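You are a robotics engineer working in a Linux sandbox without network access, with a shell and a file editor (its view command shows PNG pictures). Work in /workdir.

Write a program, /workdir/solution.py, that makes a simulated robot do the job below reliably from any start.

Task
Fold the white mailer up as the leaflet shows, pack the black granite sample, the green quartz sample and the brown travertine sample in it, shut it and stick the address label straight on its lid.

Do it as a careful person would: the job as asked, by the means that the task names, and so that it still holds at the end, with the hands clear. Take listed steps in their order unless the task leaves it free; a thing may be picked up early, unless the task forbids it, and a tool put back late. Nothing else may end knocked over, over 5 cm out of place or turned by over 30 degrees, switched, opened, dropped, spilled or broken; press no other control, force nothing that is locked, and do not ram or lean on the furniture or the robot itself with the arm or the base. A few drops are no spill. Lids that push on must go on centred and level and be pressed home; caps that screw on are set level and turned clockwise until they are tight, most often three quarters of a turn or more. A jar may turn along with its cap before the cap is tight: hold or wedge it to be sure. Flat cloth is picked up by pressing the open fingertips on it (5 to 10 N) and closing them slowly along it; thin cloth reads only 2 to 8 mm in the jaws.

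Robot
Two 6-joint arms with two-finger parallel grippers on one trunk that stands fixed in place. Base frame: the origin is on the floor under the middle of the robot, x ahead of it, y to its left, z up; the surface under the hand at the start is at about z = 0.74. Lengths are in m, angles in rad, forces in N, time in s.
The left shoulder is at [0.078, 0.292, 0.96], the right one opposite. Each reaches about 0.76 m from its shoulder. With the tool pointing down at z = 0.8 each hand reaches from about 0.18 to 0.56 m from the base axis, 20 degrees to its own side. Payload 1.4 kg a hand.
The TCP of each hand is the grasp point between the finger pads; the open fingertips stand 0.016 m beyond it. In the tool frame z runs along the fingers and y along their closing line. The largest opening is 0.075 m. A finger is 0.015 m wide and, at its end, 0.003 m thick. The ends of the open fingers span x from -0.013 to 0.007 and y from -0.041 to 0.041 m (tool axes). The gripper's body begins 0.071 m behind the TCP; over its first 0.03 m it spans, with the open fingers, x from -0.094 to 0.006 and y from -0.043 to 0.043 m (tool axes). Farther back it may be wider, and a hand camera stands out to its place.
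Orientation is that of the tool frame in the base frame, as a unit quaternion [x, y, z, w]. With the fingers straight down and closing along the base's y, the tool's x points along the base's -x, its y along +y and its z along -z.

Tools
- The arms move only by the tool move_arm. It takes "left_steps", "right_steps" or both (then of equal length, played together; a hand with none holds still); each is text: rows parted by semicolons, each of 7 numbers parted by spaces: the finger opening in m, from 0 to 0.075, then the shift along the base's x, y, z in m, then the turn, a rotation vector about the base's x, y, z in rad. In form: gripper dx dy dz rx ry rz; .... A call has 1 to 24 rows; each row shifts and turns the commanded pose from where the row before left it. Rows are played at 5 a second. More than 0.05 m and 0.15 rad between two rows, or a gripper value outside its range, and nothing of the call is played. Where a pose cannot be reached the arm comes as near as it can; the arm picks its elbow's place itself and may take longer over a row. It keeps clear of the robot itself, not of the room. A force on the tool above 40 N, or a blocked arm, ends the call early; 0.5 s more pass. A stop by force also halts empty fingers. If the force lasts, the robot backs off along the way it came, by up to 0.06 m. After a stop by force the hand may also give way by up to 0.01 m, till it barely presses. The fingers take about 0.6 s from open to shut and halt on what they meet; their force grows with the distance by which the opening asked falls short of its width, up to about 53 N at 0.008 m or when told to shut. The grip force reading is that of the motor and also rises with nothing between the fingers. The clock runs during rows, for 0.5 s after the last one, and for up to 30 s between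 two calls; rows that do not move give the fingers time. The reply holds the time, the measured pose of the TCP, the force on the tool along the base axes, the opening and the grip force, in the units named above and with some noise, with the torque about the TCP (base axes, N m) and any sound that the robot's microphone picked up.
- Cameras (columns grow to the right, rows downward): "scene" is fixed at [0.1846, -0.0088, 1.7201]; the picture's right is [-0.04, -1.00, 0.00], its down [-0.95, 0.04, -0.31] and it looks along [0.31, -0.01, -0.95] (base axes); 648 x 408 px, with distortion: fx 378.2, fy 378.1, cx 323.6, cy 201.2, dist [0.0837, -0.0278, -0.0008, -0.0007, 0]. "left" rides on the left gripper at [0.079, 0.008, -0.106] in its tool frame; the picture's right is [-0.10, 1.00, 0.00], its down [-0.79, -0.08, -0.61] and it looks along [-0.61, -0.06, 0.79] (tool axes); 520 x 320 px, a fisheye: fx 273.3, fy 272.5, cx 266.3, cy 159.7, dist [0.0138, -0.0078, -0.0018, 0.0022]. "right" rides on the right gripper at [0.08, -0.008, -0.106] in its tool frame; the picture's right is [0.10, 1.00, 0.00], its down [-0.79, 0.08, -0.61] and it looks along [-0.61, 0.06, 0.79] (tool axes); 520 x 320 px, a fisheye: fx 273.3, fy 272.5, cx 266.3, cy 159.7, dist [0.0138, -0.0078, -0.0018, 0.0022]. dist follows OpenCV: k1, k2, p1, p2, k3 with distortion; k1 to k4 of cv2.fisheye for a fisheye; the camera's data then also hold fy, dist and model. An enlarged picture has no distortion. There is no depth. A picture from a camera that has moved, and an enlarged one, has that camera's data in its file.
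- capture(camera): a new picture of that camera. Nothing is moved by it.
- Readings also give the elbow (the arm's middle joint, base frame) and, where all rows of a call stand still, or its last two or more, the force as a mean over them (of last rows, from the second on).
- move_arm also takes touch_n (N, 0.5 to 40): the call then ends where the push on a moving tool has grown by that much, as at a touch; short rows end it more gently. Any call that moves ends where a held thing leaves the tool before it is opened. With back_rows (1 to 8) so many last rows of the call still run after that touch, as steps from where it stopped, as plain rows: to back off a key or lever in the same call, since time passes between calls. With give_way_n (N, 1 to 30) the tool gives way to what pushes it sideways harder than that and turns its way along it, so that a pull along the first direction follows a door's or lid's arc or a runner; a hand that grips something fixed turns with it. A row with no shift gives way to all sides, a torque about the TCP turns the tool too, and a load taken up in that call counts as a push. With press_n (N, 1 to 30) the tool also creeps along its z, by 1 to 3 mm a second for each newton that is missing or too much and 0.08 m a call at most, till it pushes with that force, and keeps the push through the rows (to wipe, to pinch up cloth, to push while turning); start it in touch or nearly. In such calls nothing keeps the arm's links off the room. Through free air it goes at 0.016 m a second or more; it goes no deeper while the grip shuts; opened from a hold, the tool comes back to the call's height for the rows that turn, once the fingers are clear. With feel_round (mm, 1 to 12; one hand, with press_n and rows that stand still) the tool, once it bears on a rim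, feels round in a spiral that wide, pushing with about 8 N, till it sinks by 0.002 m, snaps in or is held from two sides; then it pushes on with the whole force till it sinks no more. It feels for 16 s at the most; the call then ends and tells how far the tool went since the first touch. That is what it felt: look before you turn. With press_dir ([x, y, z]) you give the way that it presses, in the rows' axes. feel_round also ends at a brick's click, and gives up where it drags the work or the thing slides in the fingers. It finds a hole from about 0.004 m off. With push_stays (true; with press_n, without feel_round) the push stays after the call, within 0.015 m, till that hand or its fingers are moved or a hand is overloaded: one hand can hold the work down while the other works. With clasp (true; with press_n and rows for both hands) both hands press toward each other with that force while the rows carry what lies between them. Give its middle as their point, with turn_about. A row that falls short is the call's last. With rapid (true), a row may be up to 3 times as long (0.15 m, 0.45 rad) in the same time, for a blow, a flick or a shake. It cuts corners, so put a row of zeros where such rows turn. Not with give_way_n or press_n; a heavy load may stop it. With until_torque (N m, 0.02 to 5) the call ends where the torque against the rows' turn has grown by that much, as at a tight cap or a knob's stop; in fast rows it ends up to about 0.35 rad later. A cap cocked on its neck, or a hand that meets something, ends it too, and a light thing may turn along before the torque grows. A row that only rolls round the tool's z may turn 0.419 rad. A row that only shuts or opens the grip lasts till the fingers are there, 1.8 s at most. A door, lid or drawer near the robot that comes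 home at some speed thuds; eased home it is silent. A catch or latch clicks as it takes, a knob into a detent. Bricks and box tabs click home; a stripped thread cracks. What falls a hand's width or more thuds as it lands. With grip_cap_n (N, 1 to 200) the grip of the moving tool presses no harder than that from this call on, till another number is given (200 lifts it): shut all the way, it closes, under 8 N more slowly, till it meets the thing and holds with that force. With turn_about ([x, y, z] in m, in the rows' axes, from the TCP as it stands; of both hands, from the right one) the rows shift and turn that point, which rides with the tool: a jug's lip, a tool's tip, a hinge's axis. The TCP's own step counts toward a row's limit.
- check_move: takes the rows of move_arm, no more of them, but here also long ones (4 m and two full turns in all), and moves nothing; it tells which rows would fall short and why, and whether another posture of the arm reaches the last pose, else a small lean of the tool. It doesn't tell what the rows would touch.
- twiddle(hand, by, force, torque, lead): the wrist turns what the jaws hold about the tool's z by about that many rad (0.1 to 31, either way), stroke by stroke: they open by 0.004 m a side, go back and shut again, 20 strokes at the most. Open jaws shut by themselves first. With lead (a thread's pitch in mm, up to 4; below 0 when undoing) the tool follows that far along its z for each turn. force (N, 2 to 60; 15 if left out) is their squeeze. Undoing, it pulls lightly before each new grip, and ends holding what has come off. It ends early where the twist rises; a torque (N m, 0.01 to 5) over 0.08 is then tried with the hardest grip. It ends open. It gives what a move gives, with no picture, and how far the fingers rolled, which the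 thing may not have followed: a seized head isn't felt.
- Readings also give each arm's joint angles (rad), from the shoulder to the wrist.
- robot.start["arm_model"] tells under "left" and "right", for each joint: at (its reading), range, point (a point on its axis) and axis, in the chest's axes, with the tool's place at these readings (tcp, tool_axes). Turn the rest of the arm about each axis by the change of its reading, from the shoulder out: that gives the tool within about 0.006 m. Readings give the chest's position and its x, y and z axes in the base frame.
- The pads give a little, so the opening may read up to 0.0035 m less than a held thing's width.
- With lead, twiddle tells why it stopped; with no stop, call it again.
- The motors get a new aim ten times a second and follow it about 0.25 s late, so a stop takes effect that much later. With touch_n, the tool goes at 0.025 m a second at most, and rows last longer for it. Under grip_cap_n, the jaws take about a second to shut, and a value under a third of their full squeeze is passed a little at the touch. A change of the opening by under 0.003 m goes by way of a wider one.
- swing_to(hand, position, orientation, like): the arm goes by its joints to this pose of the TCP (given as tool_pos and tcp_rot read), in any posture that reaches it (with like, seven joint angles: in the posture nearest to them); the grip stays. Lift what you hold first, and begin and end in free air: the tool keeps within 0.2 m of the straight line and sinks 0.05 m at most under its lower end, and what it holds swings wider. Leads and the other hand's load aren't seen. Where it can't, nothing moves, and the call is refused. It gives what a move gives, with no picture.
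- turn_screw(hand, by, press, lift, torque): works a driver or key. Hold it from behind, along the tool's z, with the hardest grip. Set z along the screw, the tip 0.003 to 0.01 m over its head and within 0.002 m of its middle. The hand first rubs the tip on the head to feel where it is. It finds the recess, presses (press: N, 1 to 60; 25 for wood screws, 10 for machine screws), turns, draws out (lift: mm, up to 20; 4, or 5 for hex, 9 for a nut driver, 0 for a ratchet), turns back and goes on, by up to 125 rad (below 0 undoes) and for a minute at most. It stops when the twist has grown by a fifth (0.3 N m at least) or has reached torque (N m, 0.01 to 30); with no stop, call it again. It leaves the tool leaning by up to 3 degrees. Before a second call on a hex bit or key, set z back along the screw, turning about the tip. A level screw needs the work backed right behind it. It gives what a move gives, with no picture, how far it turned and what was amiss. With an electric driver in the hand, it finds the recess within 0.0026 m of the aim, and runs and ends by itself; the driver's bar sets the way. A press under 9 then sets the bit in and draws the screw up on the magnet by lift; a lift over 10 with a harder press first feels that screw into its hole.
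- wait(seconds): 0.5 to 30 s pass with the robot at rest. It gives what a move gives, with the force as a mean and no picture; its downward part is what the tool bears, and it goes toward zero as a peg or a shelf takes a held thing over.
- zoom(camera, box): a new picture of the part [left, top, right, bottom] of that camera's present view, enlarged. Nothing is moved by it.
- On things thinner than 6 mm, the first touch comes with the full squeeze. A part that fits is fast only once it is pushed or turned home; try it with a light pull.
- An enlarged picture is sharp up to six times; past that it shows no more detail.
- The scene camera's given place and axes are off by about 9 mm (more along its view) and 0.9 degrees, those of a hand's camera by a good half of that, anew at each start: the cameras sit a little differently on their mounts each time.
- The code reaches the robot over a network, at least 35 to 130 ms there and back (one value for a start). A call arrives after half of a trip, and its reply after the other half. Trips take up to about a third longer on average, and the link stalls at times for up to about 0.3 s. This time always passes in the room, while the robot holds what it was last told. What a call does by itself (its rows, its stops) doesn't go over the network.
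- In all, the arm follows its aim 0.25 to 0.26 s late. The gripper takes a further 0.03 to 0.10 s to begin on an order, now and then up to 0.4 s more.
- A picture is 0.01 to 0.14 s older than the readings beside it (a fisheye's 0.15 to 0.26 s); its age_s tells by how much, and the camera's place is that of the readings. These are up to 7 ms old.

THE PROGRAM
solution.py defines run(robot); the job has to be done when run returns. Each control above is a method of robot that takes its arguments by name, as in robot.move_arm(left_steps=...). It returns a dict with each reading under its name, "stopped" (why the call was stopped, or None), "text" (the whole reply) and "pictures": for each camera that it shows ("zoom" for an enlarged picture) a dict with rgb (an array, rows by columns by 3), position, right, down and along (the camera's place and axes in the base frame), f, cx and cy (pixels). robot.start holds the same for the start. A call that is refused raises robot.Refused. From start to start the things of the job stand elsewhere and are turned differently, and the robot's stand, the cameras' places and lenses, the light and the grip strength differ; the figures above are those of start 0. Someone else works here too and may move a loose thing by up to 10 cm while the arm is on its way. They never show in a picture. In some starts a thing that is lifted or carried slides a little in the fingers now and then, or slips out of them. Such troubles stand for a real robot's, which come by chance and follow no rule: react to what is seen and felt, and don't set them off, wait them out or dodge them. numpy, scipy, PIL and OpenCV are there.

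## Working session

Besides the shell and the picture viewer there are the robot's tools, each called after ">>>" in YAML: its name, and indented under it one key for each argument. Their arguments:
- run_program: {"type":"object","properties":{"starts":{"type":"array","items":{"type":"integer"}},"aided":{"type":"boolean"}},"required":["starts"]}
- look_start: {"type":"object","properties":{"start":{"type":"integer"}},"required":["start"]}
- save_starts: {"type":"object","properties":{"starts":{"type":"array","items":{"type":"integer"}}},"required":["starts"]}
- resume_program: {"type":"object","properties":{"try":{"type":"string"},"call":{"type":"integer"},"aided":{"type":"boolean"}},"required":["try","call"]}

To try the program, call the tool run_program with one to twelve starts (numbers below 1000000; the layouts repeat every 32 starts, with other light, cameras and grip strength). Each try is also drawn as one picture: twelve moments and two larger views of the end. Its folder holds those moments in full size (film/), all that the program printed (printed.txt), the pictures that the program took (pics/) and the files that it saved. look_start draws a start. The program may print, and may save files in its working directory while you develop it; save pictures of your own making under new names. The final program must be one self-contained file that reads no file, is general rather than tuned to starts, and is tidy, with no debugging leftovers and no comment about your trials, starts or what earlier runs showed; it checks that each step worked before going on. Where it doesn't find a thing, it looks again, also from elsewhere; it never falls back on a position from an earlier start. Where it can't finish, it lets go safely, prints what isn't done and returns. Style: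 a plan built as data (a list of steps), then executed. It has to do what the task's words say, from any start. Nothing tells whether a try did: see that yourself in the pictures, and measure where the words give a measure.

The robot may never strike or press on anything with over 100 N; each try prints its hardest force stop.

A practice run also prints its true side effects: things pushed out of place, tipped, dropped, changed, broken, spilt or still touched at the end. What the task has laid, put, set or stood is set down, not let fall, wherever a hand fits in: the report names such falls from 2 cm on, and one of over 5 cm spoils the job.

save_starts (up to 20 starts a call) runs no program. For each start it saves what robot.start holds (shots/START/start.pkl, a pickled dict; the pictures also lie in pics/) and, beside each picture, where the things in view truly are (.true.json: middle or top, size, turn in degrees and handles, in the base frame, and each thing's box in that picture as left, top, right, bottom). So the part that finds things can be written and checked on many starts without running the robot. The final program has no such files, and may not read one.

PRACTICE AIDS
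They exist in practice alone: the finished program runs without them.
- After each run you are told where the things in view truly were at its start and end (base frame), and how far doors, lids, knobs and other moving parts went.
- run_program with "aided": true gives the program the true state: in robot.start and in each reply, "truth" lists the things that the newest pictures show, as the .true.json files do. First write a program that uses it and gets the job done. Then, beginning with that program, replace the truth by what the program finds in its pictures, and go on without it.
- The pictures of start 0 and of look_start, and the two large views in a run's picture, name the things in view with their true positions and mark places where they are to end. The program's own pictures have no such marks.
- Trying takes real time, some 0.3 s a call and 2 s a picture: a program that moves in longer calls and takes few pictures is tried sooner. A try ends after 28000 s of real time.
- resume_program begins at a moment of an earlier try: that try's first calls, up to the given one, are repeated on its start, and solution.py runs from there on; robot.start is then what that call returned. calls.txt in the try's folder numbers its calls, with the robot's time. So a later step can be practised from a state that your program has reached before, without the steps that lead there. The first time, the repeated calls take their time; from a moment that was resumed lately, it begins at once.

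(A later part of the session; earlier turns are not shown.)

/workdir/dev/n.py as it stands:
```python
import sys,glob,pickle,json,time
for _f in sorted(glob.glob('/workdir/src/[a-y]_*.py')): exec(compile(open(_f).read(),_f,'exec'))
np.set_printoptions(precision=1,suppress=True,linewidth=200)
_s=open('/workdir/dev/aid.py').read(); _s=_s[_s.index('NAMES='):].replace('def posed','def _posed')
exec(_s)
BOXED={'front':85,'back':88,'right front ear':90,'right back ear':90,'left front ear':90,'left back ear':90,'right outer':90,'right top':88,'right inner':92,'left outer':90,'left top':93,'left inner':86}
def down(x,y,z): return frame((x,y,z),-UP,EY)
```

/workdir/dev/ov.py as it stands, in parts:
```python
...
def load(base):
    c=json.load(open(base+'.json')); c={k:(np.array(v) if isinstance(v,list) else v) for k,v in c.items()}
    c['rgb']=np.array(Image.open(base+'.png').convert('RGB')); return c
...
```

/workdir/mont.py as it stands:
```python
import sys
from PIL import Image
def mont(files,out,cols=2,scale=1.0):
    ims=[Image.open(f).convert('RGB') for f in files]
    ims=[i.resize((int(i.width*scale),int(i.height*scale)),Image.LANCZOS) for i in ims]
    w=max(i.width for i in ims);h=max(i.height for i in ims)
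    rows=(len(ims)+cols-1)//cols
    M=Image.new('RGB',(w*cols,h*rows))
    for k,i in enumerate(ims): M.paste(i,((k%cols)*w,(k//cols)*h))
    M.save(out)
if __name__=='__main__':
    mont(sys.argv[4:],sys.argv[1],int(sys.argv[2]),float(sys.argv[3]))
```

```bash
cd /workdir/dev && for f in s025.py s051.py s055.py s056.py s059.py s074.py s076.py s079.py s081.py s083.py; do echo "#### $f"; cat $f; done
```

```text
#### s025.py
import sys; sys.path.insert(0,'/workdir/dev')
from aid import *
def down(x,y,z): return frame((x,y,z),-UP,EY)
def first(D,M):
    a=D.a
    a.swing({L:down(300,330,930),R:down(330,-230,930)},{R:0})
    H=M.pose@frame((35,0,1.5),(-0.35,0,-1),-EX)
    a.swing({R:shift(0,0,50)@H}); a.go(R,shift(0,0,15)@H); a.go(R,shift(0,0,-15)@H,touch_n=7); a.press(R,20); D.hand(R,'hold')
    g=60
    def P(s,h,lean,skew,yaw,cx=-6):
        return M.pose@shift(-237.3+s,0,h-1.5)@turn(EY,-lean)@turn(UP,-yaw)@turn(EX,skew)@frame((0,0,0),-UP,EX*-1)@shift(-cx,-g/2,0)
    print(P(0,0,0,0,0))
    a.swing({L:P(-14,60,12,-4,10)},{L:g}); a.unload(L); a.go(L,P(-14,15,12,-4,10)); a.go(L,P(-14,-15,12,-4,10),touch_n=6)
    z0=(a.pose(L)-P(-14,0,12,-4,10))[2,3]; print('z0',z0)
    S=shift(0,0,z0)
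    a.go(L,*[S@P(*x) for x in [(20,-1,12,-4,10),(23,30,12,-4,10)]],step=6); D.box('lift')
    a.go(L,*[S@P(*x) for x in [(23,30,12,30,10),(23,30,12,30,-10),(23,30,25,0,-10,6),(23,30,45,0,0,6)]],step=14); D.box('walk')
    a.go(L,S@P(45,28,45,0,0,6),step=10); D.box('in')
    def G(o,t): return M.bent({'left outer':o,'left top':t,'left inner':t}).grip('left inner',-194,0,0,FL)
    FL=1 if (M.grip('left inner',0,0,0,1)[:3,0]@a.pose(L)[:3,0])>0 else -1; print('flip',FL)
    a.go(L,G(22,13)@shift(0,-FL*-15,0) if False else G(22,13),gap=25,step=10); D.box('pre'); a.jaws(L,0); D.box('grip'); D.inhand(L,'left inner'); D.hand(L)
    a.go(L,*[G(o,t) for o,t in ((15,25),(8,37),(3,48),(2,58))],step=20); D.box('curl'); D.hand(L); D.inhand(L,'left inner')
    a.go(L,*[G(o,t) for o,t in ((3,45),(3,33),(3,23))],step=20); D.box('back')
    a.go(R,shift(0,0,60)@a.aim[R]); a.swing({R:down(300,-330,950)}); D.box('free')
    return FL
def run(robot):
    D=Dev(robot); a=D.a; M=D.M(); D.box()
    FL=first(D,M)
    C=M.bent({'left outer':-4,'left top':14,'left inner':14})
    def at(T): return C.at(T).grip('left inner',-194,0,0,FL)
    a.go(L,at(shift(0,0,120)@M.pose),step=20); D.box('up'); D.hand(L); D.inhand(L,'left inner')
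    for T in (posed(420,-40,900,-80),posed(420,-40,920,-80,-20),posed(420,-40,900,-80,40)):
        print(joints_for(L,at(T)))
        a.swing({L:at(T)}); D.box('pose'); D.hand(L); D.inhand(L,'left inner'); robot.capture(camera='scene')
    robot.wait(seconds=10)
    a.swing({L:at(shift(0,0,100)@M.pose)}); a.go(L,at(M.pose)); D.box('down'); D.inhand(L,'left inner')
#### s051.py
import sys; sys.path.insert(0,'/workdir/dev')
from s047 import *
from mon import monitor
def backup(D,h,w0,e0=78):
    a=D.a; M=D.M()
    def G(th,e=94,spin=0): return M.pose@tool(h,Mailer(np.eye(4),{'back':th,'right back ear':e}).point('right back ear',106,101,0),0,max(-50,-50+(92-th)*0.9),spin)
    off=hover(D,h,G(w0,(e0+90)/2),50,32); a.go(h,off@G(w0,(e0+90)/2),step=12); a.go(h,*[off@G(w0,94)]*4,gap=0,grip_cap_n=200); D.box('gripped ear'); D.hand(h)
    for th in (w0+12,85,92,97):
        a.go(h,off@G(th),step=6); D.box('th %d'%th); D.hand(h)
def brace(D,h,w0,t=45,pa=12):
    a=D.a; M=D.M()
    def G(th,dz=0,u=83):
        p=Mailer(np.eye(4),{'front':th,'right front ear':90}).point('right front ear',80+pa,-125.5,0); p[0]=u
        return M.pose@shift(0,0,dz)@tool(h,p,0,-t,0)@shift(-6,0,84)
    off=hover(D,h,G(w0,0,86),65,36,120); a.go(h,off@G(w0,15,86),step=15); D.box('around'); D.hand(h)
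    a.go(h,off@G(w0,-20,86),touch_n=7); D.box('landed'); D.hand(h); print('  landed at',f1((a.pose(h)-G(w0,0,86))[:3,3]))
    S=a.aim[h]@inverse(G(w0,0,86))
    for th in (w0+10,88,93):
        a.go(h,S@G(th,0,83),step=4,press_n=10,press_dir=[0,0,-1]); D.box('drag %d'%th); D.hand(h); print('   ',f1((inverse(D.M().pose)@a.pose(h))[:3,3]))
    a.press(h,14); D.box('pressing'); D.hand(h)
def shut(D,h):
    a=D.a; a.jaws(h,0); D.box('shut'); a.press(h,16); D.box('braced'); D.hand(h)
def seat(D,h,off):
    a=D.a; M=D.M()
    def Q(hh,t=25,v=-5): return off@M.pose@tool(h,(80,v,hh),0,-t,0)
    for g in (16,12,10,7):
        a.go(h,*[Q(23)@shift(0,0,0)]*3,gap=g); D.box('g %d'%g); D.hand(h)
#### s055.py
import sys; sys.path.insert(0,'/workdir/dev')
from s051 import *
def seat(D,h,off):
    a=D.a; M=D.M()
    def Q(hh,t=32,v=6): return off@M.pose@tool(h,(80,v,hh),0,-t,0)
    a.go(h,*[Q(25,25,-5)]*2,gap=14,grip_cap_n=200); a.go(h,*[Q(25,25,-5)]*4,gap=0); D.box('squeezed'); D.hand(h)
    a.go(h,Q(25),Q(25),gap=11,step=8); D.box('guide'); a.go(h,Q(-5),touch_n=7); D.box('touch'); D.hand(h)
    a.press(h,18); D.box('pressed'); D.hand(h)
#### s056.py
import sys; sys.path.insert(0,'/workdir/dev')
from s055 import *
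def saloon(D,h,peak=160,wait=6):
    a=D.a; M=D.M()
    def P(al,r=40):
        b=np.radians(al-90); return M.pose@tool(h,(80-r*np.sin(b)+7*np.cos(b),0,42),42,-10,90), min(75,2*(54-r*np.cos(b)-6*np.sin(b)))
    S,g=P(50); off=hover(D,h,S,45,28,90); a.go(h,off@S); D.box('at ears')
    for al in ((70,90,105),(120,135),(150,),(peak,)):
        T,G=zip(*[P(x) for x in al]); a.go(h,*[off@t for t in T],gap=[max(28,g) for g in G],step=8); D.box('saloon %s'%(al,)); D.hand(h)
    D.r.wait(seconds=wait)
    T,G=zip(*[P(x) for x in (150,135,120,105,90,70)]); a.go(h,*[off@t for t in T],gap=[max(28,g) for g in G],step=8); a.go(h,shift(0,0,60)@a.aim[h]); D.box('ears rest')
def raise_side(D,h,top=102):
    a=D.a; M=D.M(); g=60
    def P(s,hh,lean,skew,yaw,cx=-6):
        return M.pose@sided(h,mir(shift(-237.3+s,0,hh-1.5)@turn(EY,-lean)@turn(UP,-yaw)@turn(EX,skew)@frame((0,0,0),-UP,-EX)@shift(-cx,-g/2,0)))
    a.swing({h:P(-14,110,12,-4,10)},{h:g}); a.go(h,P(-14,15,12,-4,10)); a.settle({h:P(-14,15,12,-4,10)}); o=(a.aim[h]-P(-14,15,12,-4,10))[:3,3]; a.go(h,shift(0,0,-30)@a.aim[h],touch_n=6)
    z0=(a.pose(h)-P(-14,0,12,-4,10))[2,3]; S=shift(o[0],o[1],z0); print('z0',z0,o)
    a.go(h,*[S@P(*x) for x in [(20,-1,12,-4,10),(23,30,12,-4,10)]],step=6); D.box('lift')
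    a.go(h,*[S@P(*x) for x in [(23,30,12,30,10),(23,30,12,30,-10),(23,30,25,0,-10,6),(23,30,45,0,0,6),(35,35,50,0,0,6)]],step=14); D.box('walk')
    def Q(phi,lean,r=118): return M.pose@sided(h,tool(R,(83+r*np.cos(np.radians(phi))+3,0,r*np.sin(np.radians(phi))),lean,-min(25,phi/3),0)@shift(0,g/2,0))
    for phi,lean in ((30,50),(45,45),(60,40),(75,30),(90,20),(102,10)):
        if phi<=top: a.go(h,Q(phi,lean),step=15); D.box('phi %d'%phi)
    D.r.wait(seconds=4); a.go(h,Q(80,25),Q(60,40),Q(45,45),step=15); a.go(h,a.aim[h]@shift(0,0,-60)); D.box('raised')
def loose(D,h,v=-5):
    a=D.a; M=D.M()
    def Q(u,hh,lean,g=75,o=0): return M.pose@sided(h,tool(R,(u,v,hh),lean,-25,0)@shift(0,-g/2-o,0))
    S=Q(200,85,30,75,30); a.swing({h:S@shift(0,0,-70)},{h:75}); a.go(h,S); a.settle({h:S}); off=shift((a.aim[h]-S)[:3,3]); a.go(h,off@Q(200,85,30)); D.box('outside'); D.hand(h)
    for x in ((125,122,25),(88,132,20),(55,125,20),(33,106,20),(22,80,20)):
        a.go(h,off@Q(*x),step=12); D.box(str(x))
    for th,lean,g in ((200,12,75),(220,5,58),(235,0,44),(248,0,32),(254,0,24)):
        u,hh=80+57*np.cos(np.radians(th))-2,79+57*np.sin(np.radians(th))
        a.go(h,off@Q(u,hh,lean,g),gap=g,step=8,grip_cap_n=25); D.box('th %d'%th)
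    D.hand(h); return off
#### s059.py
import sys; sys.path.insert(0,'/workdir/dev')
from s056 import *
STONES=('black granite sample','green quartz sample','brown travertine sample')
def stone(D,k,lean=30):
    a=D.a; M=D.M()
    def grasp():
        t=D.T.things[STONES[k]]; c=1000*np.array(t['centre'])
        def G(yaw): return shift(c[0],c[1],TABLE)@turn(UP,yaw)@tool(L,(0,-3,0),0,-lean,0)
        return max((G(t['yaw']),G(t['yaw']+180)),key=lambda T:min(joints_for(L,T)[1],joints_for(L,shift(0,0,120)@T)[1]))
    T=grasp(); off=hover(D,L,T,40,68,120); D.M(); T=grasp(); print('off',f1(off[:3,3]),f1(T[:3,3])); a.go(L,off@shift(0,0,40)@T,off@shift(0,0,22)@T)
    a.go(L,off@shift(0,0,-20)@T,touch_n=6); print('table at',f1((a.pose(L)-T)[:3,3])); a.go(L,shift(0,0,2)@a.aim[L]); a.jaws(L,0,grip_cap_n=200); D.hand(L,'grip')
    a.carrying=True; a.go(L,shift(0,0,120)@a.aim[L]); D.hand(L,'up')
    P=M.pose@tool(L,(0,-1,1.5+16*k+5),0,-lean,0); U=shift(0,-0,110-16*k)@P@shift(0,0,-20); V=shift(-40,200,30)@U; a.swing({L:V}); a.go(L,U); a.settle({L:U}); off=shift((a.aim[L]-U)[:3,3])
    a.go(L,off@shift(0,0,60-16*k)@P,off@shift(0,0,15)@P); a.go(L,off@shift(0,0,-20)@P,touch_n=6); print('set at',f1((a.pose(L)-P)[:3,3])); a.carrying=False; a.jaws(L,56); a.go(L,shift(0,0,60-16*k)@P,U,V); D.box('stone')
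    t=D.T.things[STONES[k]]; print(f1(apply(inverse(M.pose),1000*np.array(t['centre']))),t['yaw'],t.get('tilt'))
def WG(M,h,r=45,s=68,psi=50):
    k=SIDE[h]; return M.grip(h+' wing',k*(72.3+r),128.5+s,(180+psi) if h==R else -psi,k)
def wings(D,la=38):
    a=D.a; M=D.M()
    def W(th,lid,dz=0): m=M.bent({'left wing':th,'right wing':th,'lid':lid}); return {h:shift(0,0,dz)@WG(m,h) for h in SIDE}
    S=W(0,0); a.swing({h:S[h]@shift(0,0,-70) for h in SIDE},{L:36,R:36}); a.settle({h:S[h]@shift(0,0,-70) for h in SIDE}); off={h:shift((a.aim[h]-S[h]@shift(0,0,-70))[:3,3]) for h in SIDE}
    def go(*xs,gap=None,step=12): Ws=[W(*x) for x in xs]; a.move({h:[off[h]@w[h] for w in Ws] for h in SIDE},None if gap is None else {L:gap,R:gap},step); D.box(str(xs[-1])); D.hand(L); D.hand(R)
    go((0,0)); go((0,0),(0,0),(0,0),gap=0); D.inhand(L,'left wing'); D.inhand(R,'right wing')
    go((15,0),(30,0),(45,0)); go((60,0),(75,0),(93,0)); go((93,6,-2),(93,12,-3)); go((93,20,-3),(93,28,-3)); go((91,la,-3))
#### s074.py
import sys; sys.path.insert(0,'/workdir/dev')
from n import *
def wedge(M,h,la,f,s,r,out=42,u=0,wa=4,wb=4,open_to=None,slope=None):
    m=M.bent({'lid':la,'flap':f}).at(np.eye(4)); A=m.point('lid',u,128.5+s,-wa); B=m.point('flap',u,233+r,-wb)
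    if open_to: B=A+open_to*np.array([0,-np.cos(np.radians(slope)),np.sin(np.radians(slope))])
    y=unit(B-A); d=np.cross(EX,y); z=np.cos(np.radians(out))*d*np.sign(-d[2])-np.sin(np.radians(out))*EX
    T=frame((A+B)/2,z,y)
    if T[0,0]<0: T=frame((A+B)/2,z,-y)
    return M.pose@sided(h,T),min(75,np.linalg.norm(B-A))
PSI={L:42,R:56}
def WG(M,h,r=44,s=76):
    k=SIDE[h]; return M.grip(h+' wing',k*(72.3+r),128.5+s,(180+PSI[h]) if h==R else -PSI[h],k)
def preflap(D,peak=66):
    a=D.a; M=D.M()
    def G(f): return M.bent({'lid':0,'flap':f}).grip('flap',42,268,215,1)
    S=G(0)@shift(0,0,-60); a.travel(R,S,M.points(),30); a.settle({R:S}); a.go(R,G(0)); a.jaws(R,0,grip_cap_n=200); D.box('flap gripped'); D.inhand(R,'flap')
    a.go(R,*[shift(0,0,-2)@G(f) for f in (10,20,30,40,50,58,peak)],step=12); D.box('twist'); D.hand(R); a.wait(4)
    a.go(R,*[G(f) for f in (55,45,35)],step=12); a.jaws(R,30); a.back_off(R,60); D.box('pre-folded')
def wings(D,la=40):
    a=D.a; M=D.M()
    def W(th,lid,dz=0): m=M.bent({'left wing':th,'right wing':th,'lid':lid}); return {h:shift(0,0,dz)@WG(m,h) for h in SIDE}
    S={h:T@shift(0,0,-65) for h,T in W(0,0).items()}
    for h in SIDE: a.travel(h,S[h],M.points(),30)
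    a.settle(S)
    def go(*xs,gap=None,step=12):
        Ws=[W(*x) for x in xs]; a.move({h:[w[h] for w in Ws] for h in SIDE},None if gap is None else {L:gap,R:gap},step); D.box(str(xs[-1])); D.hand(L); D.hand(R)
    go((0,0)); go((0,0),(0,0),(0,0),gap=0)
    go((15,0,-2),(30,0,-4),(45,0,-4),(60,0,-4),(75,0,-4),(94,0,-4)); go((94,6,-4),(94,12,-4),(94,20,-4)); go((94,30,-4)); go((94,la,-4)); a.wait(3)
WEDGE=[(42,40,84,55),(42,55,84,55),(42,70,80,54),(43,85,76,53),(44,100,72,51),(45,112,70,50),(46,120,70,49),(52,120,70,48),(58,116,70,46),(63,112,70,43)]
def STOP(M,h,back=0): return M.pose@sided(h,tool((0,61+back,52),45,0,0))
def tuck(D,h=R):
    a=D.a; o=OTHER[h]
    a.jaws(h,20); a.back_off(h,55); M=D.M(); D.box('first off')
    S,g=wedge(M,h,M.angles['lid'],40,80,55,open_to=2,slope=8); U=M.pose@shift(0,18,12)@inverse(M.pose)@S; a.travel(h,U,M.points(),g); a.settle({h:U}); a.go(h,S); D.box('on lid'); D.hand(h)
    a.jaws(o,20); a.back_off(o,55); M=D.M(); D.box('second off')
    U=STOP(M,o,22); a.travel(o,U,M.points(),0); a.settle({o:U}); a.go(o,STOP(M,o,2)); D.box('stop'); D.hand(o)
    a.go(h,*[wedge(M,h,42,40,82,55,open_to=x,slope=s_)[0] for x,s_ in ((10,20),(25,28),(50,28))],gap=[10,25,50],step=8); D.box('opened')
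    for x in WEDGE:
        T,g=wedge(M,h,*x); a.go(h,T,gap=g,step=6); D.box(str(x)); D.hand(h)
    for la,sl in ((66,-3),(74,0),(82,3),(87,5)):
        T,g=wedge(M,h,la,90,72,40,open_to=75,slope=sl); a.go(h,T,gap=g,step=6); D.box(str(la))
    D.hand(h); a.back_off(o,60); a.touch(h,25,9); D.box('touch'); D.hand(h); a.press(h,14); D.box('pressed'); a.wait(8)
    a.lift(h,60,step=6); D.box('off'); a.wait(5); D.box('later')
if __name__=='__main__':
    for P in (posed(415,-65,741.5,-93),posed(450,0,741.5,-90)):
        M=Mailer(P,{**BOXED,'left wing':88,'right wing':88})
        for h in SIDE:
            o=OTHER[h]; out=[]
            for x in WEDGE:
                T,g=wedge(M,h,*x); q,sp=joints_for(h,T); q2,sp2=joints_for(o,STOP(M,o))
                m=M.bent({'lid':x[0],'flap':x[1]}); b2=balls_at(o,q2,0); b=balls_at(h,q,g)
                out.append('%d/g%d/c%d/a%d'%(sp,g,Room(m.points()).clearance(b)[FINGERS:].min(),Room(np.zeros((1,3)),b2).clearance(b).min()))
            print(h,*out,'stop',int(sp2),f1(Room(m.points()).clearance(b2)[:10]),Room(m.points()).clearance(b2)[FINGERS:].min())
            m=M.bent({'lid':40,'flap':36,'left wing':94,'right wing':94}); q2,sp2=joints_for(o,WG(m,o)); T,g=wedge(M,h,40,40,80,55,open_to=2,slope=8); q,sp=joints_for(h,T)
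            print('  on lid',sp,sp2,Room(np.zeros((1,3)),balls_at(o,q2,0)).clearance(balls_at(h,q,g)).min())
#### s076.py
import sys; sys.path.insert(0,'/workdir/dev')
from s074 import *
def FL(M,h,la,f,c,tilt,u=2,lift=0):
    m=M.bent({'lid':la,'flap':f}).at(np.eye(4)); b=np.radians(45+tilt)
    p=m.point('flap',u,233+68+min(c,0),-2)-max(c,0)*np.array([0,np.cos(b),np.sin(b)])
    return shift(0,0,lift)@M.pose@sided(h,tool(p,10,-tilt,0)@shift(6,0,0))
def LD(M,h,la,w=6,u=0):
    s=np.interp(la,(40,62),(92,76))
    return M.pose@sided(h,tool(M.bent({'lid':la}).at(np.eye(4)).point('lid',u,128.5+s,-w),45,-15,0))
ROWS=((38,50,22,8),(38,66,22,10),(38,80,20,14),(39,95,14,22),(40,107,4,32),(42,117,-8,40),(47,122,-14,45),(53,122,-20,48),(58,119,-25,50),(63,114,-30,50))
def tuck(D,h=R):
    a=D.a; o=OTHER[h]
    a.jaws(o,20); a.back_off(o,55); M=D.M(); D.box('first off'); l0=M.angles['lid']; f0=M.angles['flap']
    U=LD(M,o,l0,24); a.travel(o,U,M.points(),0); a.settle({o:U}); a.go(o,LD(M,o,l0,7)); D.box('on lid'); D.hand(o)
    a.jaws(h,20); a.back_off(h,55); M=D.M(); D.box('second off')
    U=FL(M,h,l0,f0,22,5,lift=22); a.travel(h,U,M.points(),0); a.settle({h:U}); D.box('over flap'); D.hand(h)
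    for x in ROWS:
        a.move({h:[FL(M,h,*x)],o:[LD(M,o,x[0])]},step=6); a.follow({h:[FL(M,h,*x)]},step=6,slack=6); D.box(str(x)); print('     ',f1((a.pose(h)-FL(M,h,*x))[:3,3]),f1((a.pose(o)-LD(M,o,x[0]))[:3,3]),f1(a.force(h)),f1(a.force(o)))
    a.back_off(h,50); D.box('flap free'); a.unload(o)
    for la in (70,78,85): a.go(o,LD(M,o,la),step=6); D.box(str(la))
    a.touch(o,25,9); D.box('touch'); D.hand(o); a.press(o,14); D.box('pressed'); a.wait(8)
    a.lift(o,60,step=6); D.box('off'); a.wait(5); D.box('later')
if __name__=='__main__':
    for P in (posed(421,-52,741.5,-95),posed(431,-61,741.5,-104)):
        M=Mailer(P,{**BOXED,'left wing':88,'right wing':88})
        for h in (R,):
            o=OTHER[h]; out=[]
            for x in ((38,31,22,5),)+ROWS+((85,90,-40,50),):
                q,sp=joints_for(h,FL(M,h,*x)); q2,sp2=joints_for(o,LD(M,o,x[0]))
                m=M.bent({'lid':x[0],'flap':x[1]}); b2=balls_at(o,q2,0); b=balls_at(h,q,0)
                out.append('%d,%d/c%d,%d/a%d'%(sp,sp2,Room(m.points(['flap'])).clearance(b).min(),Room(m.points()).clearance(b2)[[3,4,5,6,7,8,9,20,21,22,23,24,25,26,27,28]].min(),Room(np.zeros((1,3)),b2).clearance(b).min()))
            print(h,*out)
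            m=M.bent({'lid':40,'flap':36,'left wing':94,'right wing':94}); q2,sp2=joints_for(h,WG(m,h)); q,sp=joints_for(o,LD(M,o,38))
            print('  on lid',sp,sp2,Room(np.zeros((1,3)),balls_at(h,q2,0)).clearance(balls_at(o,q,0)).min())
#### s079.py
import sys; sys.path.insert(0,'/workdir/dev')
from s076 import *
def FP(M,h,v,z,tilt,out=14): return M.pose@sided(h,tool((2,v,z),out,-tilt,0)@shift(6,0,0))
def LD(M,h,la,w=6,u=0):
    s=np.interp(la,(40,62),(86,74))
    return M.pose@sided(h,tool(M.bent({'lid':la}).at(np.eye(4)).point('lid',u,128.5+s,-w),45,-12,0))
ROWS=((38,50,22,5),(38,66,20,5),(38,80,15,5),(38,95,8,12),(39,107,0,23),(40,118,-5,36))
def tuck(D,h=R):
    a=D.a; o=OTHER[h]
    a.jaws(o,20); a.back_off(o,55); M=D.M(); D.box('first off'); l0=M.angles['lid']; f0=M.angles['flap']
    U=LD(M,o,l0,24); a.travel(o,U,M.points(),0); a.settle({o:U}); a.follow({o:[LD(M,o,l0,7)]},slack=6); D.box('on lid'); D.hand(o)
    a.jaws(h,20); a.back_off(h,55); M=D.M(); D.box('second off')
    U=FL(M,h,l0,f0,22,5,lift=22); a.travel(h,U,M.points(),0); a.settle({h:U}); D.box('over flap'); D.hand(h)
    def rep(tag,P,Q): D.box(tag); print('     ',f1((a.pose(h)-P)[:3,3]),f1((a.pose(o)-Q)[:3,3]),f1(a.force(h)),f1(a.force(o)))
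    for x in ROWS:
        P,Q=FL(M,h,*x),LD(M,o,x[0]); a.follow({h:[P],o:[Q]},step=6,slack=6); rep(str(x),P,Q)
    P=FP(M,h,-37,91,50); Q=LD(M,o,41); a.follow({h:[P],o:[Q]},step=6,slack=6); rep('horn',P,Q)
    for la in (45,49,53,57,61,65):
        Q=LD(M,o,la); a.follow({o:[Q]},step=6,slack=6); rep(str(la),P,Q)
    a.back_off(h,50); D.box('flap free'); a.unload(o)
    for la in (70,78,85): a.go(o,LD(M,o,la),step=6); D.box(str(la))
    a.touch(o,25,9); D.box('touch'); D.hand(o); a.press(o,14); D.box('pressed'); a.wait(8)
    a.lift(o,60,step=6); D.box('off'); a.wait(5); D.box('later')
if __name__=='__main__':
    M=Mailer(posed(431,-61,741.5,-104),{**BOXED,'left wing':88,'right wing':88}); h,o=R,L
    for x,P in [(x,FL(M,h,*x)) for x in ROWS]+[((la,117),FP(M,h,-37,91,50)) for la in (41,53,65)]:
        q,sp=joints_for(h,P); q2,sp2=joints_for(o,LD(M,o,x[0])); m=M.bent({'lid':x[0],'flap':x[1]}); b2=balls_at(o,q2,0); b=balls_at(h,q,0)
        print('%d,%d/c%d/a%d'%(sp,sp2,Room(m.points(['flap'])).clearance(b).min(),Room(np.zeros((1,3)),b2).clearance(b).min()),end=' ')
#### s081.py
import sys; sys.path.insert(0,'/workdir/dev')
from n import *
def lab(D,tag):
    D.M(); t=D.T.things['address label']; f=D.T.things.get('label feeder'); seen='address label' in [x['name'] for x in D.a.reply.get('truth',[])]
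    c=1000*np.array(t['centre']); print('   ',tag,seen,f1(c),'box',f1(apply(inverse(D.T.M.pose),c)),'hand',f1(apply(inverse(D.a.pose(R)),c)),t['yaw'],t.get('tilt'),t['foot_top_z'],f and f1(1000*np.array(f['centre'])))
def PIN(B,v,h,p,flip): return B@frame((0,v,h),(0,np.cos(np.radians(p)),-np.sin(np.radians(p))),flip*UP)
def pick(D,B,things,p=15):
    a=D.a; flip=max((1,-1),key=lambda f:joints_for(R,PIN(B,-28,0,p,f))[1]); T=PIN(B,-27,3,p,flip); print(flip,joints_for(R,T)[1])
    U=T@shift(0,0,-45); a.travel(R,U,things,30); a.settle({R:U}); D.r.capture(camera='right'); a.follow({R:[T]},slack=8); D.hand(R); lab(D,'around'); a.jaws(R,10); lab(D,'10'); a.go(R,PIN(B,-27,7,p,flip),step=3); lab(D,'raised'); a.jaws(R,0,grip_cap_n=200); D.hand(R,'grip'); lab(D,'grip')
    D.r.zoom(camera='scene',box=[410,140,500,220])
    for v,h in ((-27,14),(-26,22),(-24,32),(-20,50),(-20,80)):
        a.go(R,PIN(B,v,h,p,flip),step=6); D.hand(R); lab(D,str((v,h)))
    D.r.capture(camera='right'); D.r.capture(camera='scene')
    return flip
#### s083.py
import sys; sys.path.insert(0,'/workdir/dev')
from s081 import *
def place(D,flip=-1,u=12):
    a=D.a; M=D.M(); B=M.pose@shift(u,0,73)
    T=PIN(B,-31,55,22,flip); a.go(R,T); a.settle({R:T}); lab(D,'over')
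    for h in (40,30,20,12):
        a.follow({R:[PIN(B,-30,h,22,flip)]},slack=6); lab(D,str(h)); D.hand(R)
    things=M.points(); D.r.capture(camera='right')
    def P(v,h,g=0): return B@sided(L,tool((0,v,h),25,0,90))
    a.travel(L,P(24,30),things,30); a.settle({L:P(24,15)}); a.touch(L,35); D.hand(L,'touch'); print(f1((inverse(B)@a.pose(L))[:3,3])); a.press(L,8); lab(D,'held'); D.r.capture(camera='right')
    a.jaws(R,10); lab(D,'open'); a.go(R,shift(B[:3,1]*-10)@a.aim[R],step=3); lab(D,'-10'); D.hand(R); a.go(R,shift(B[:3,1]*-25)@a.aim[R],step=3); lab(D,'-35'); D.hand(R); D.r.capture(camera='right'); a.back_off(R,50)
    for v in (8,-8,-22):
        a.lift(L,12); a.settle({L:P(v,12)}); a.touch(L,30); a.press(L,8); lab(D,'dab %d'%v)
    a.lift(L,60); lab(D,'done'); D.box(); D.r.capture(camera='right')
```

```bash
cd /workdir && cat dev/gather.py; ls runs/085_start0 runs/085_start0/pics | head -50; cat dev/lib0.py | head -40; python3 -c "
import pickle
d=pickle.load(open('runs/085_start0/data.pkl','rb'))
print(d['M']);print([(s['tag'],s['pic']['rgb'].shape) for s in d['shots']])
print({k:v for k,v in d['shots'][3]['pic'].items() if k!='rgb'})
print(d['shots'][3]['read'])
import json
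print(json.dumps(d['things'])[:1500])
"
```

```text
import sys; sys.path.insert(0,'/workdir/dev')
from n import *
MOUNT={L:(79,8,-122),R:(80,-8,-122)}
def gather(D,n=12):
    a=D.a; rng=np.random.default_rng(int(abs(a.pose(L)[0,3]*100))); out=[]
    things=np.array([[2000.,0,0]])
    def keep(tag,r): out.append(dict(tag=tag,pic=list(r['pictures'].values())[0],read={k:v for k,v in a.reply.items() if k not in('pictures','text')}))
    for h in SIDE: a.travel(h,down(290,-SIDE[h]*400,920),things,75)
    r=D.r.capture(camera='scene'); keep('scene',r); M=D.T(r)
    p=r['pictures']['scene']; C=np.array([p['right'],p['down'],p['along']]); Q=(M.points()-1000*np.array(p['position']))@C.T; q=Q[:,:2]/Q[:,2:]*p['f']+[p['cx'],p['cy']]
    keep('zoom',D.r.zoom(camera='scene',box=[int(x) for x in (*np.maximum(q.min(0)-20,0),*np.minimum(q.max(0)+20,(647,407)))]))
    things=np.vstack([M.points()+(0,0,30),block_points(lying(850,0,0,740),(200,700,300))]); B=lying(*M.pose[:2,3],-90)
    for h in SIDE:
        k=0
        while k<n:
            T=B@sided(h,tool((rng.uniform(-60,160),rng.uniform(-100,120),rng.uniform(90,190)),rng.uniform(-10,65),rng.uniform(-65,15),rng.uniform(-80,110)))
            q,sp=joints_for(h,T)
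            if sp<6 or Room(things).clearance(balls_at(h,q,75)).min()<15: continue
            P=apply(inverse(T),M.points())-MOUNT[h]; P/=np.linalg.norm(P,axis=1)[:,None]
            if np.mean((P@[-0.61,0,0.79]>0.6)&(np.abs(P@[-0.79,0,-0.61]+0.1)<0.4))<0.35: continue
            try: a.travel(h,T,things,75)
            except Trouble as e: print(e); continue
            keep(h,D.r.capture(camera=h)); k+=1
        a.travel(h,down(290,-SIDE[h]*400,920),things,75)
    pickle.dump(dict(M=M.pose,shots=out,things=D.T.things),open('data.pkl','wb'))
runs/085_start0:
calls.txt
data.pkl
film
film.png
log.txt
pics
printed.txt
solution.py

runs/085_start0/pics:
000_left.json
000_left.png
000_right.json
000_right.png
000_scene.json
000_scene.png
004_scene.json
004_scene.png
005_zoom.json
005_zoom.png
007_left.json
007_left.png
010_left.json
010_left.png
013_left.json
013_left.png
017_left.json
017_left.png
019_left.json
019_left.png
022_left.json
022_left.png
024_left.json
024_left.png
027_left.json
027_left.png
029_left.json
029_left.png
032_left.json
032_left.png
035_left.json
035_left.png
037_left.json
037_left.png
041_right.json
041_right.png
044_right.json
044_right.png
046_right.json
import numpy as np, json, pickle, os, time, cv2
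from scipy.spatial.transform import Rotation as Rot
np.set_printoptions(precision=4,suppress=True,linewidth=200)
def unit(v):
    v=np.array(v,float); return v/np.linalg.norm(v)
def frame(z,y):
    z=unit(z); y=np.array(y,float); y=unit(y-z*(y@z)); return np.column_stack([np.cross(y,z),y,z])
def rv(R): return Rot.from_matrix(R).as_rotvec()
def rm(v): return Rot.from_rotvec(v).as_matrix()
DOWN=frame([0,0,-1],[0,1,0])
class Bot:
    def __init__(s,robot):
        s.r=robot; s.last=robot.start; s.cmd={}; s.g={}
        for h in ('left','right'):
            s.cmd[h]=s.pose(h); s.g[h]=min(0.075,max(0,s.last[h+'_opening']))
    def pose(s,h): return np.array(s.last[h+'_tool_pos']),Rot.from_quat(s.last[h+'_tcp_rot']).as_matrix()
    def force(s,h): return np.array(s.last[h+'_wrist_force'])
    def path(s,paths,step=0.03,rstep=0.13,**kw):
        """paths: {hand:[(p,R,g),...]} equal length"""
        rows={h:[] for h in paths}; n=len(next(iter(paths.values())))
        cur={h:(s.cmd[h][0],s.cmd[h][1],s.g[h]) for h in paths}
        for i in range(n):
            k=1
            seg={}
            for h in paths:
                p,R,g=paths[h][i]
                p=cur[h][0] if p is None else np.array(p,float); R=cur[h][1] if R is None else R; g=cur[h][2] if g is None else g
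                d=p-cur[h][0]; w=rv(R@cur[h][1].T); seg[h]=(d,w,g); cur[h]=(p,R,g)
                k=max(k,int(np.ceil(np.linalg.norm(d)/step-1e-6)),int(np.ceil(np.linalg.norm(w)/rstep-1e-6)))
            for h in paths:
                d,w,g=seg[h]; rows[h]+=['%.5f %.6f %.6f %.6f %.6f %.6f %.6f'%(g,*(d/k),*(w/k))]*k
        N=len(next(iter(rows.values())))
        for a in range(0,N,24):
            s.last=s.r.move_arm(**{h+'_steps':';'.join(rows[h][a:a+24]) for h in paths},**kw)
            if s.last['stopped']:
                print('STOP',s.last['stopped'][:70])
                for h in paths: s.cmd[h]=s.pose(h); s.g[h]=cur[h][2]
                return s.last
            if 'out of reach' in s.last['text']:
                s.extra(); raise RuntimeError('reach')
[[-2.17402562e-01  9.76082028e-01  0.00000000e+00  4.11000000e+02]
 [-9.76082028e-01 -2.17402562e-01  0.00000000e+00 -1.90000000e+01]
 [ 0.00000000e+00  0.00000000e+00  1.00000000e+00  7.41500000e+02]
 [ 0.00000000e+00  0.00000000e+00  0.00000000e+00  1.00000000e+00]]
[('scene', (408, 648, 3)), ('zoom', (411, 648, 3)), ('left', (320, 520, 3)), ('left', (320, 520, 3)), ('left', (320, 520, 3)), ('left', (320, 520, 3)), ('left', (320, 520, 3)), ('left', (320, 520, 3)), ('left', (320, 520, 3)), ('left', (320, 520, 3)), ('left', (320, 520, 3)), ('left', (320, 520, 3)), ('left', (320, 520, 3)), ('left', (320, 520, 3)), ('right', (320, 520, 3)), ('right', (320, 520, 3)), ('right', (320, 520, 3)), ('right', (320, 520, 3)), ('right', (320, 520, 3)), ('right', (320, 520, 3)), ('right', (320, 520, 3)), ('right', (320, 520, 3)), ('right', (320, 520, 3)), ('right', (320, 520, 3)), ('right', (320, 520, 3)), ('right', (320, 520, 3))]
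{'position': array([0.3985, 0.2473, 0.8745]), 'right': array([0.8317, 0.4808, 0.2775]), 'down': array([-0.245 , -0.1306,  0.9607]), 'along': array([ 0.4982, -0.8671,  0.0092]), 'f': 273.3, 'cx': 266.3, 'cy': 159.7, 'fy': 272.5, 'dist': array([ 0.0138, -0.0078, -0.0018,  0.0022]), 'model': 'fisheye', 'age_s': 0.214}
{'stopped': None, 'time_s': 13.4, 'left_tool_pos': [0.4657, 0.1322, 0.8744], 'left_tcp_rot': [0.461, 0.76, -0.133, 0.439], 'left_wrist_force': [2.8, -1.4, -0.3], 'left_torque': [0.05, 0.02, 0.02], 'left_opening': 0.075, 'left_gripper_force': 0.0, 'left_joint angles': [0.279, 0.257, 0.0, 2.253, -0.239, 1.124, -0.599], 'left_elbow': [0.1428, 0.2759, 1.2149], 'right_tool_pos': [0.2898, -0.4018, 0.9365], 'right_tcp_rot': [0.002, 1.0, -0.003, -0.001], 'right_wrist_force': [0.4, -0.8, 0.4], 'right_torque': [-0.02, 0.02, 0.0], 'right_opening': 0.075, 'right_gripper_force': 0.0, 'right_joint angles': [-0.353, 0.093, 0.0, 1.904, 1.147, 1.576, -0.349], 'right_elbow': [0.102, -0.315, 1.2231], "left joints allow a turn about the tool's z of": [1.396, -2.793], 'chest position': [0.0, 0.0, 0.96], 'chest axes': [[1.0, 0.0, 0.0], [0.0, 1.0, 0.0], [0.0, 0.0, 1.0]], 'truth': [{'name': 'white mailer', 'centre': [0.411, -0.019, 0.741], 'size': [0.166, 0.108, 0.003], 'yaw': -103.0, 'tilt': 0, 'foot_top_z': [0.74, 0.743]}, {'name': 'black granite sample', 'centre': [0.384, 0.251, 0.748], 'size': [0.045, 0.06, 0.016], 'yaw': 6.0, 'tilt': 0, 'foot_top_z': [0.74, 0.756]}, {'name': 'white mailer inside', 'top': [0.415, -0.02, 0.743], 'size': [0.122, 0.081], 'yaw': -103.0}, {'name': 'green quartz sample', 'centre': [0.552, 0.275, 0.748], 'size': [0.045, 0.06, 0.016], 'yaw': 57.0, 'tilt': 0, 'foot_top_z': [0.74, 0.756]}, {'name': 'brown travertine sample', 'centre': [0.618, 0.158, 0.748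], 'size': [0.045, 0.06, 0.016], 'yaw': -125.0, 'tilt': 0, 'foot_top_z': [0.74, 0.756]}, {'name': 'address label', 'centre': [0.633, -0.259, 0.8], 'size': [0.056, 0.08, 0.0], 'yaw': -121.0, 'tilt': 0, 'foot_top_z': [0.8, 0.801]}, {'name': 'white mailer left wall top', 'centre': [0.447, 0.139, 0.741], 'moves': 'turns', 'axis': [0.98, -0.22, 0.0], 'pivot': [0.446, 0.135, 0.741], 'now': 0.0, 'shut_open': [90.0, 0.0]}, {'name': 'white mailer left outer wall', 'centre': [0.438, 0.099, 0.741], 'moves': 'turns', 'axis': [0.98, -0.22, 0.0], 'pivot': [0.43, 0.062, 0.741], 'now': -0.0, 'shut_open': [90.0, 0.0]}, {'name': 'white mailer left inner wall', 'centre': [0.455, 0.178, 0.741], 'handles': [[0.462, 0.207, 0.741]], 'moves': 'turns', 'axis': [0.98, -0.22, 0.0], 'pivot': [0.447, 0.142, 0.741], 'now': 0.0, 'shut_open': [90.0, 0.0]}, {'name': 'white mailer left back ear', 'centre': [0.522, 0.063, 0.741], 'handles': [[0.522, 0.081, 0.741]], 'moves': 'turns', 'axis': [0.98, -0.22, 0.0], 'pivot': [0.519, 0.039, 0.741], 'now': 0.0, 'shut_open': [90.0, 0.0]}, {'name': 'white mailer left front ear', 'centre': [0.346, 0.102, 0.741], 'handles': [[0.354, 0.119, 0.741]], 'moves': 'turns', 'axis': [0.98, -0.22, 0.0], 'pivot': [0.339, 0.079, 0.741], 'now': -0.0, 'shut_open': [90.0, 0.0]}, {'name': 'white mailer left lid wing', 'centre': [0.609, 0.039, 0.741], 'handles': [[0.625, 0.067, 0.741]], 'moves': 'turns', 'axis': [0.98, -0.22, 0.0], 'pivot': [0.603, 0.012, 0.741], 'now': 0.0, 'shut_open': [90.0, 0.0]}, {'name': 'white mailer back wall', 'centre': [0.501, -0.039, 0.741], 'moves': 'turns', 'axis': [-0.22, -0.98, 0.0], 'pivot': [0.464, -0.031, 0.741], 'now': -0.0, 'shut_open': [90.0, 0.0]}, {'name': 'white mailer front wall', 'centre': [0.322, 0.001, 0.741], 'moves': 'turns', 'axis': [0.22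, 0.98, 0.0], 'pivot': [0.359, -0.007, 0.741], 'now': -0.0, 'shut_open': [90.0, 0.0]}, {'name': 'white mailer lid', 'centre': [0.589, -0.058, 0.741], 'moves': 'turns', 'axis': [-0.22, -0.98, 0.0], 'pivot': [0.537, -0.047, 0.741], 'now': -0.0, 'shut_open': [90.0, 0.0]}, {'name': 'white mailer right inner wall', 'centre': [0.368, -0.216, 0.741], 'handles': [[0.361, -0.245, 0.741]], 'moves': 'turns', 'axis': [-0.98, 0.22, 0.0], 'pivot': [0.376, -0.18, 0.741], 'now': 0.0, 'shut_open': [90.0, 0.0]}]}
{"white mailer": {"name": "white mailer", "centre": [0.411, -0.019, 0.741], "size": [0.166, 0.108, 0.003], "yaw": -103.0, "tilt": 0, "foot_top_z": [0.74, 0.743]}, "black granite sample": {"name": "black granite sample", "centre": [0.384, 0.251, 0.748], "size": [0.045, 0.06, 0.016], "yaw": 6.0, "tilt": 0, "foot_top_z": [0.74, 0.756]}, "white mailer inside": {"name": "white mailer inside", "top": [0.415, -0.02, 0.743], "size": [0.122, 0.081], "yaw": -103.0}, "green quartz sample": {"name": "green quartz sample", "centre": [0.552, 0.275, 0.748], "size": [0.045, 0.06, 0.016], "yaw": 57.0, "tilt": 0, "foot_top_z": [0.74, 0.756]}, "brown travertine sample": {"name": "brown travertine sample", "centre": [0.618, 0.158, 0.748], "size": [0.045, 0.06, 0.016], "yaw": -125.0, "tilt": 0, "foot_top_z": [0.74, 0.756]}, "address label": {"name": "address label", "centre": [0.633, -0.259, 0.8], "size": [0.056, 0.08, 0.0], "yaw": -121.0, "tilt": 0, "foot_top_z": [0.8, 0.801]}, "white mailer right front ear": {"name": "white mailer right front ear", "centre": [0.301, -0.101, 0.741], "handles": [[0.301, -0.119, 0.741]], "moves": "turns", "axis": [-0.98, 0.22, 0.0], "pivot": [0.304, -0.077, 0.741], "now": -0.0, "shut_open": [90.0, 0.0]}, "white mailer right outer wall": {"name": "white mailer right outer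 wall", "centre": [0.385, -0.137, 0.741], "moves": "turns", "axis": [-0.98, 0.22, 0.0], "pivot": [0.393, -0.1, 0.741], "now": -0.0, "shut_open": [90.0, 0.0]}, "white mailer right wall top": {"name"
```

```bash
cd /workdir && python3 mont.py /tmp/m.png 3 0.8 runs/085_start2/pics/005_zoom.png $(ls runs/085_start2/pics/*_left.png | sed -n 2,4p) $(ls runs/085_start7/pics/*_right.png | sed -n 2,4p) $(ls runs/085_start0/pics/*_right.png | sed -n 2,3p)
```

```text
Traceback (most recent call last):
  File "/workdir/mont.py", line 12, in <module>
    mont(sys.argv[4:],sys.argv[1],int(sys.argv[2]),float(sys.argv[3]))
    ~~~~^^^^^^^^^^^^^^^^^^^^^^^^^^^^^^^^^^^^^^^^^^^^^^^^^^^^^^^^^^^^^^
  File "/workdir/mont.py", line 4, in mont
    ims=[Image.open(f).convert('RGB') for f in files]
         ~~~~~~~~~~^^^
FileNotFoundError: [Errno 2] No such file or directory: 'runs/085_start2/pics/005_zoom.png'
```

View /tmp/m.png

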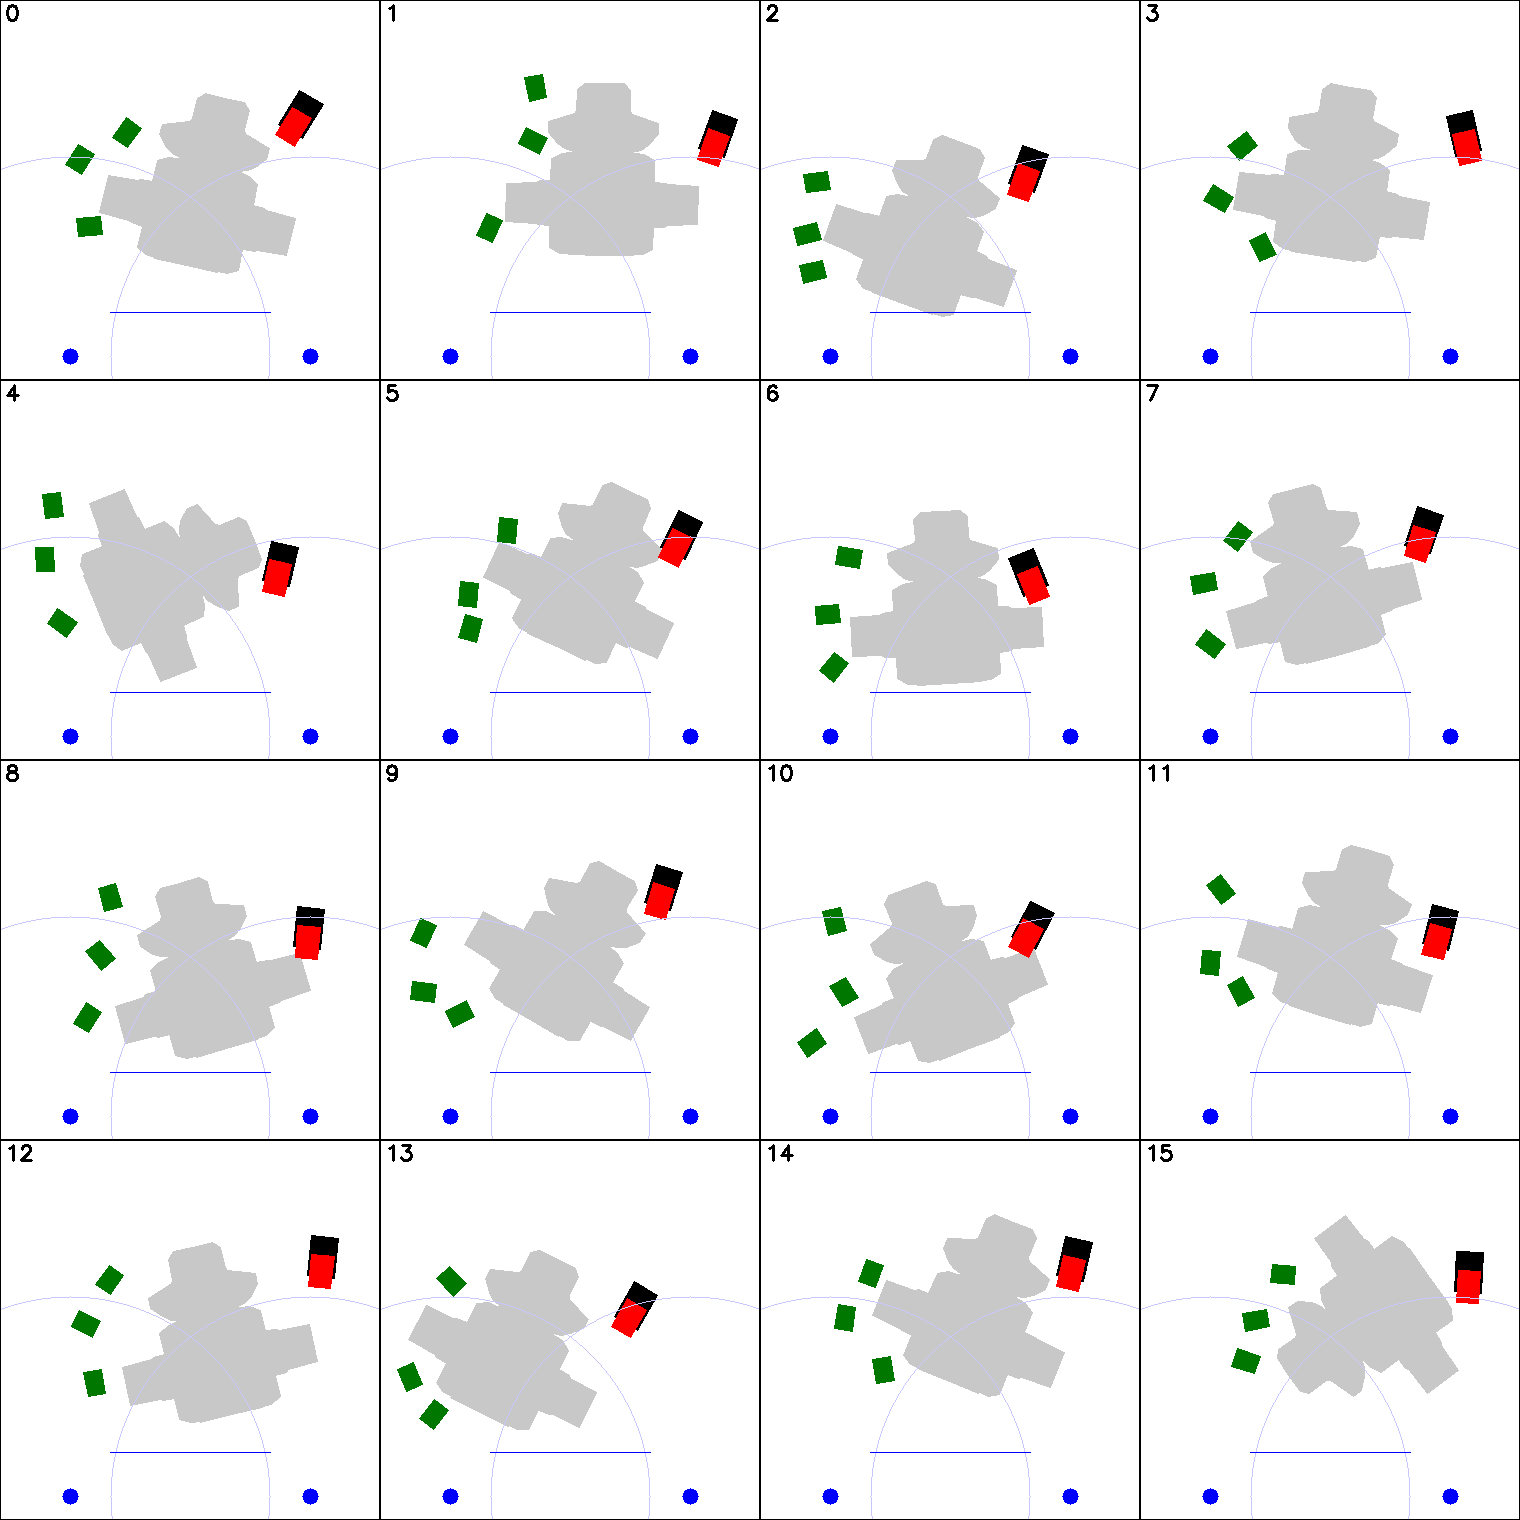

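```bash
cd /workdir && python3 mont.py /tmp/m2.png 3 0.8 runs/085_start2/pics/*_zoom.png $(ls runs/085_start2/pics/*_left.png | sed -n 2,4p) $(ls runs/085_start7/pics/*_right.png | sed -n 2,4p) $(ls runs/085_start0/pics/*_right.png | sed -n 2,3p)
```

```text
(no output)
```

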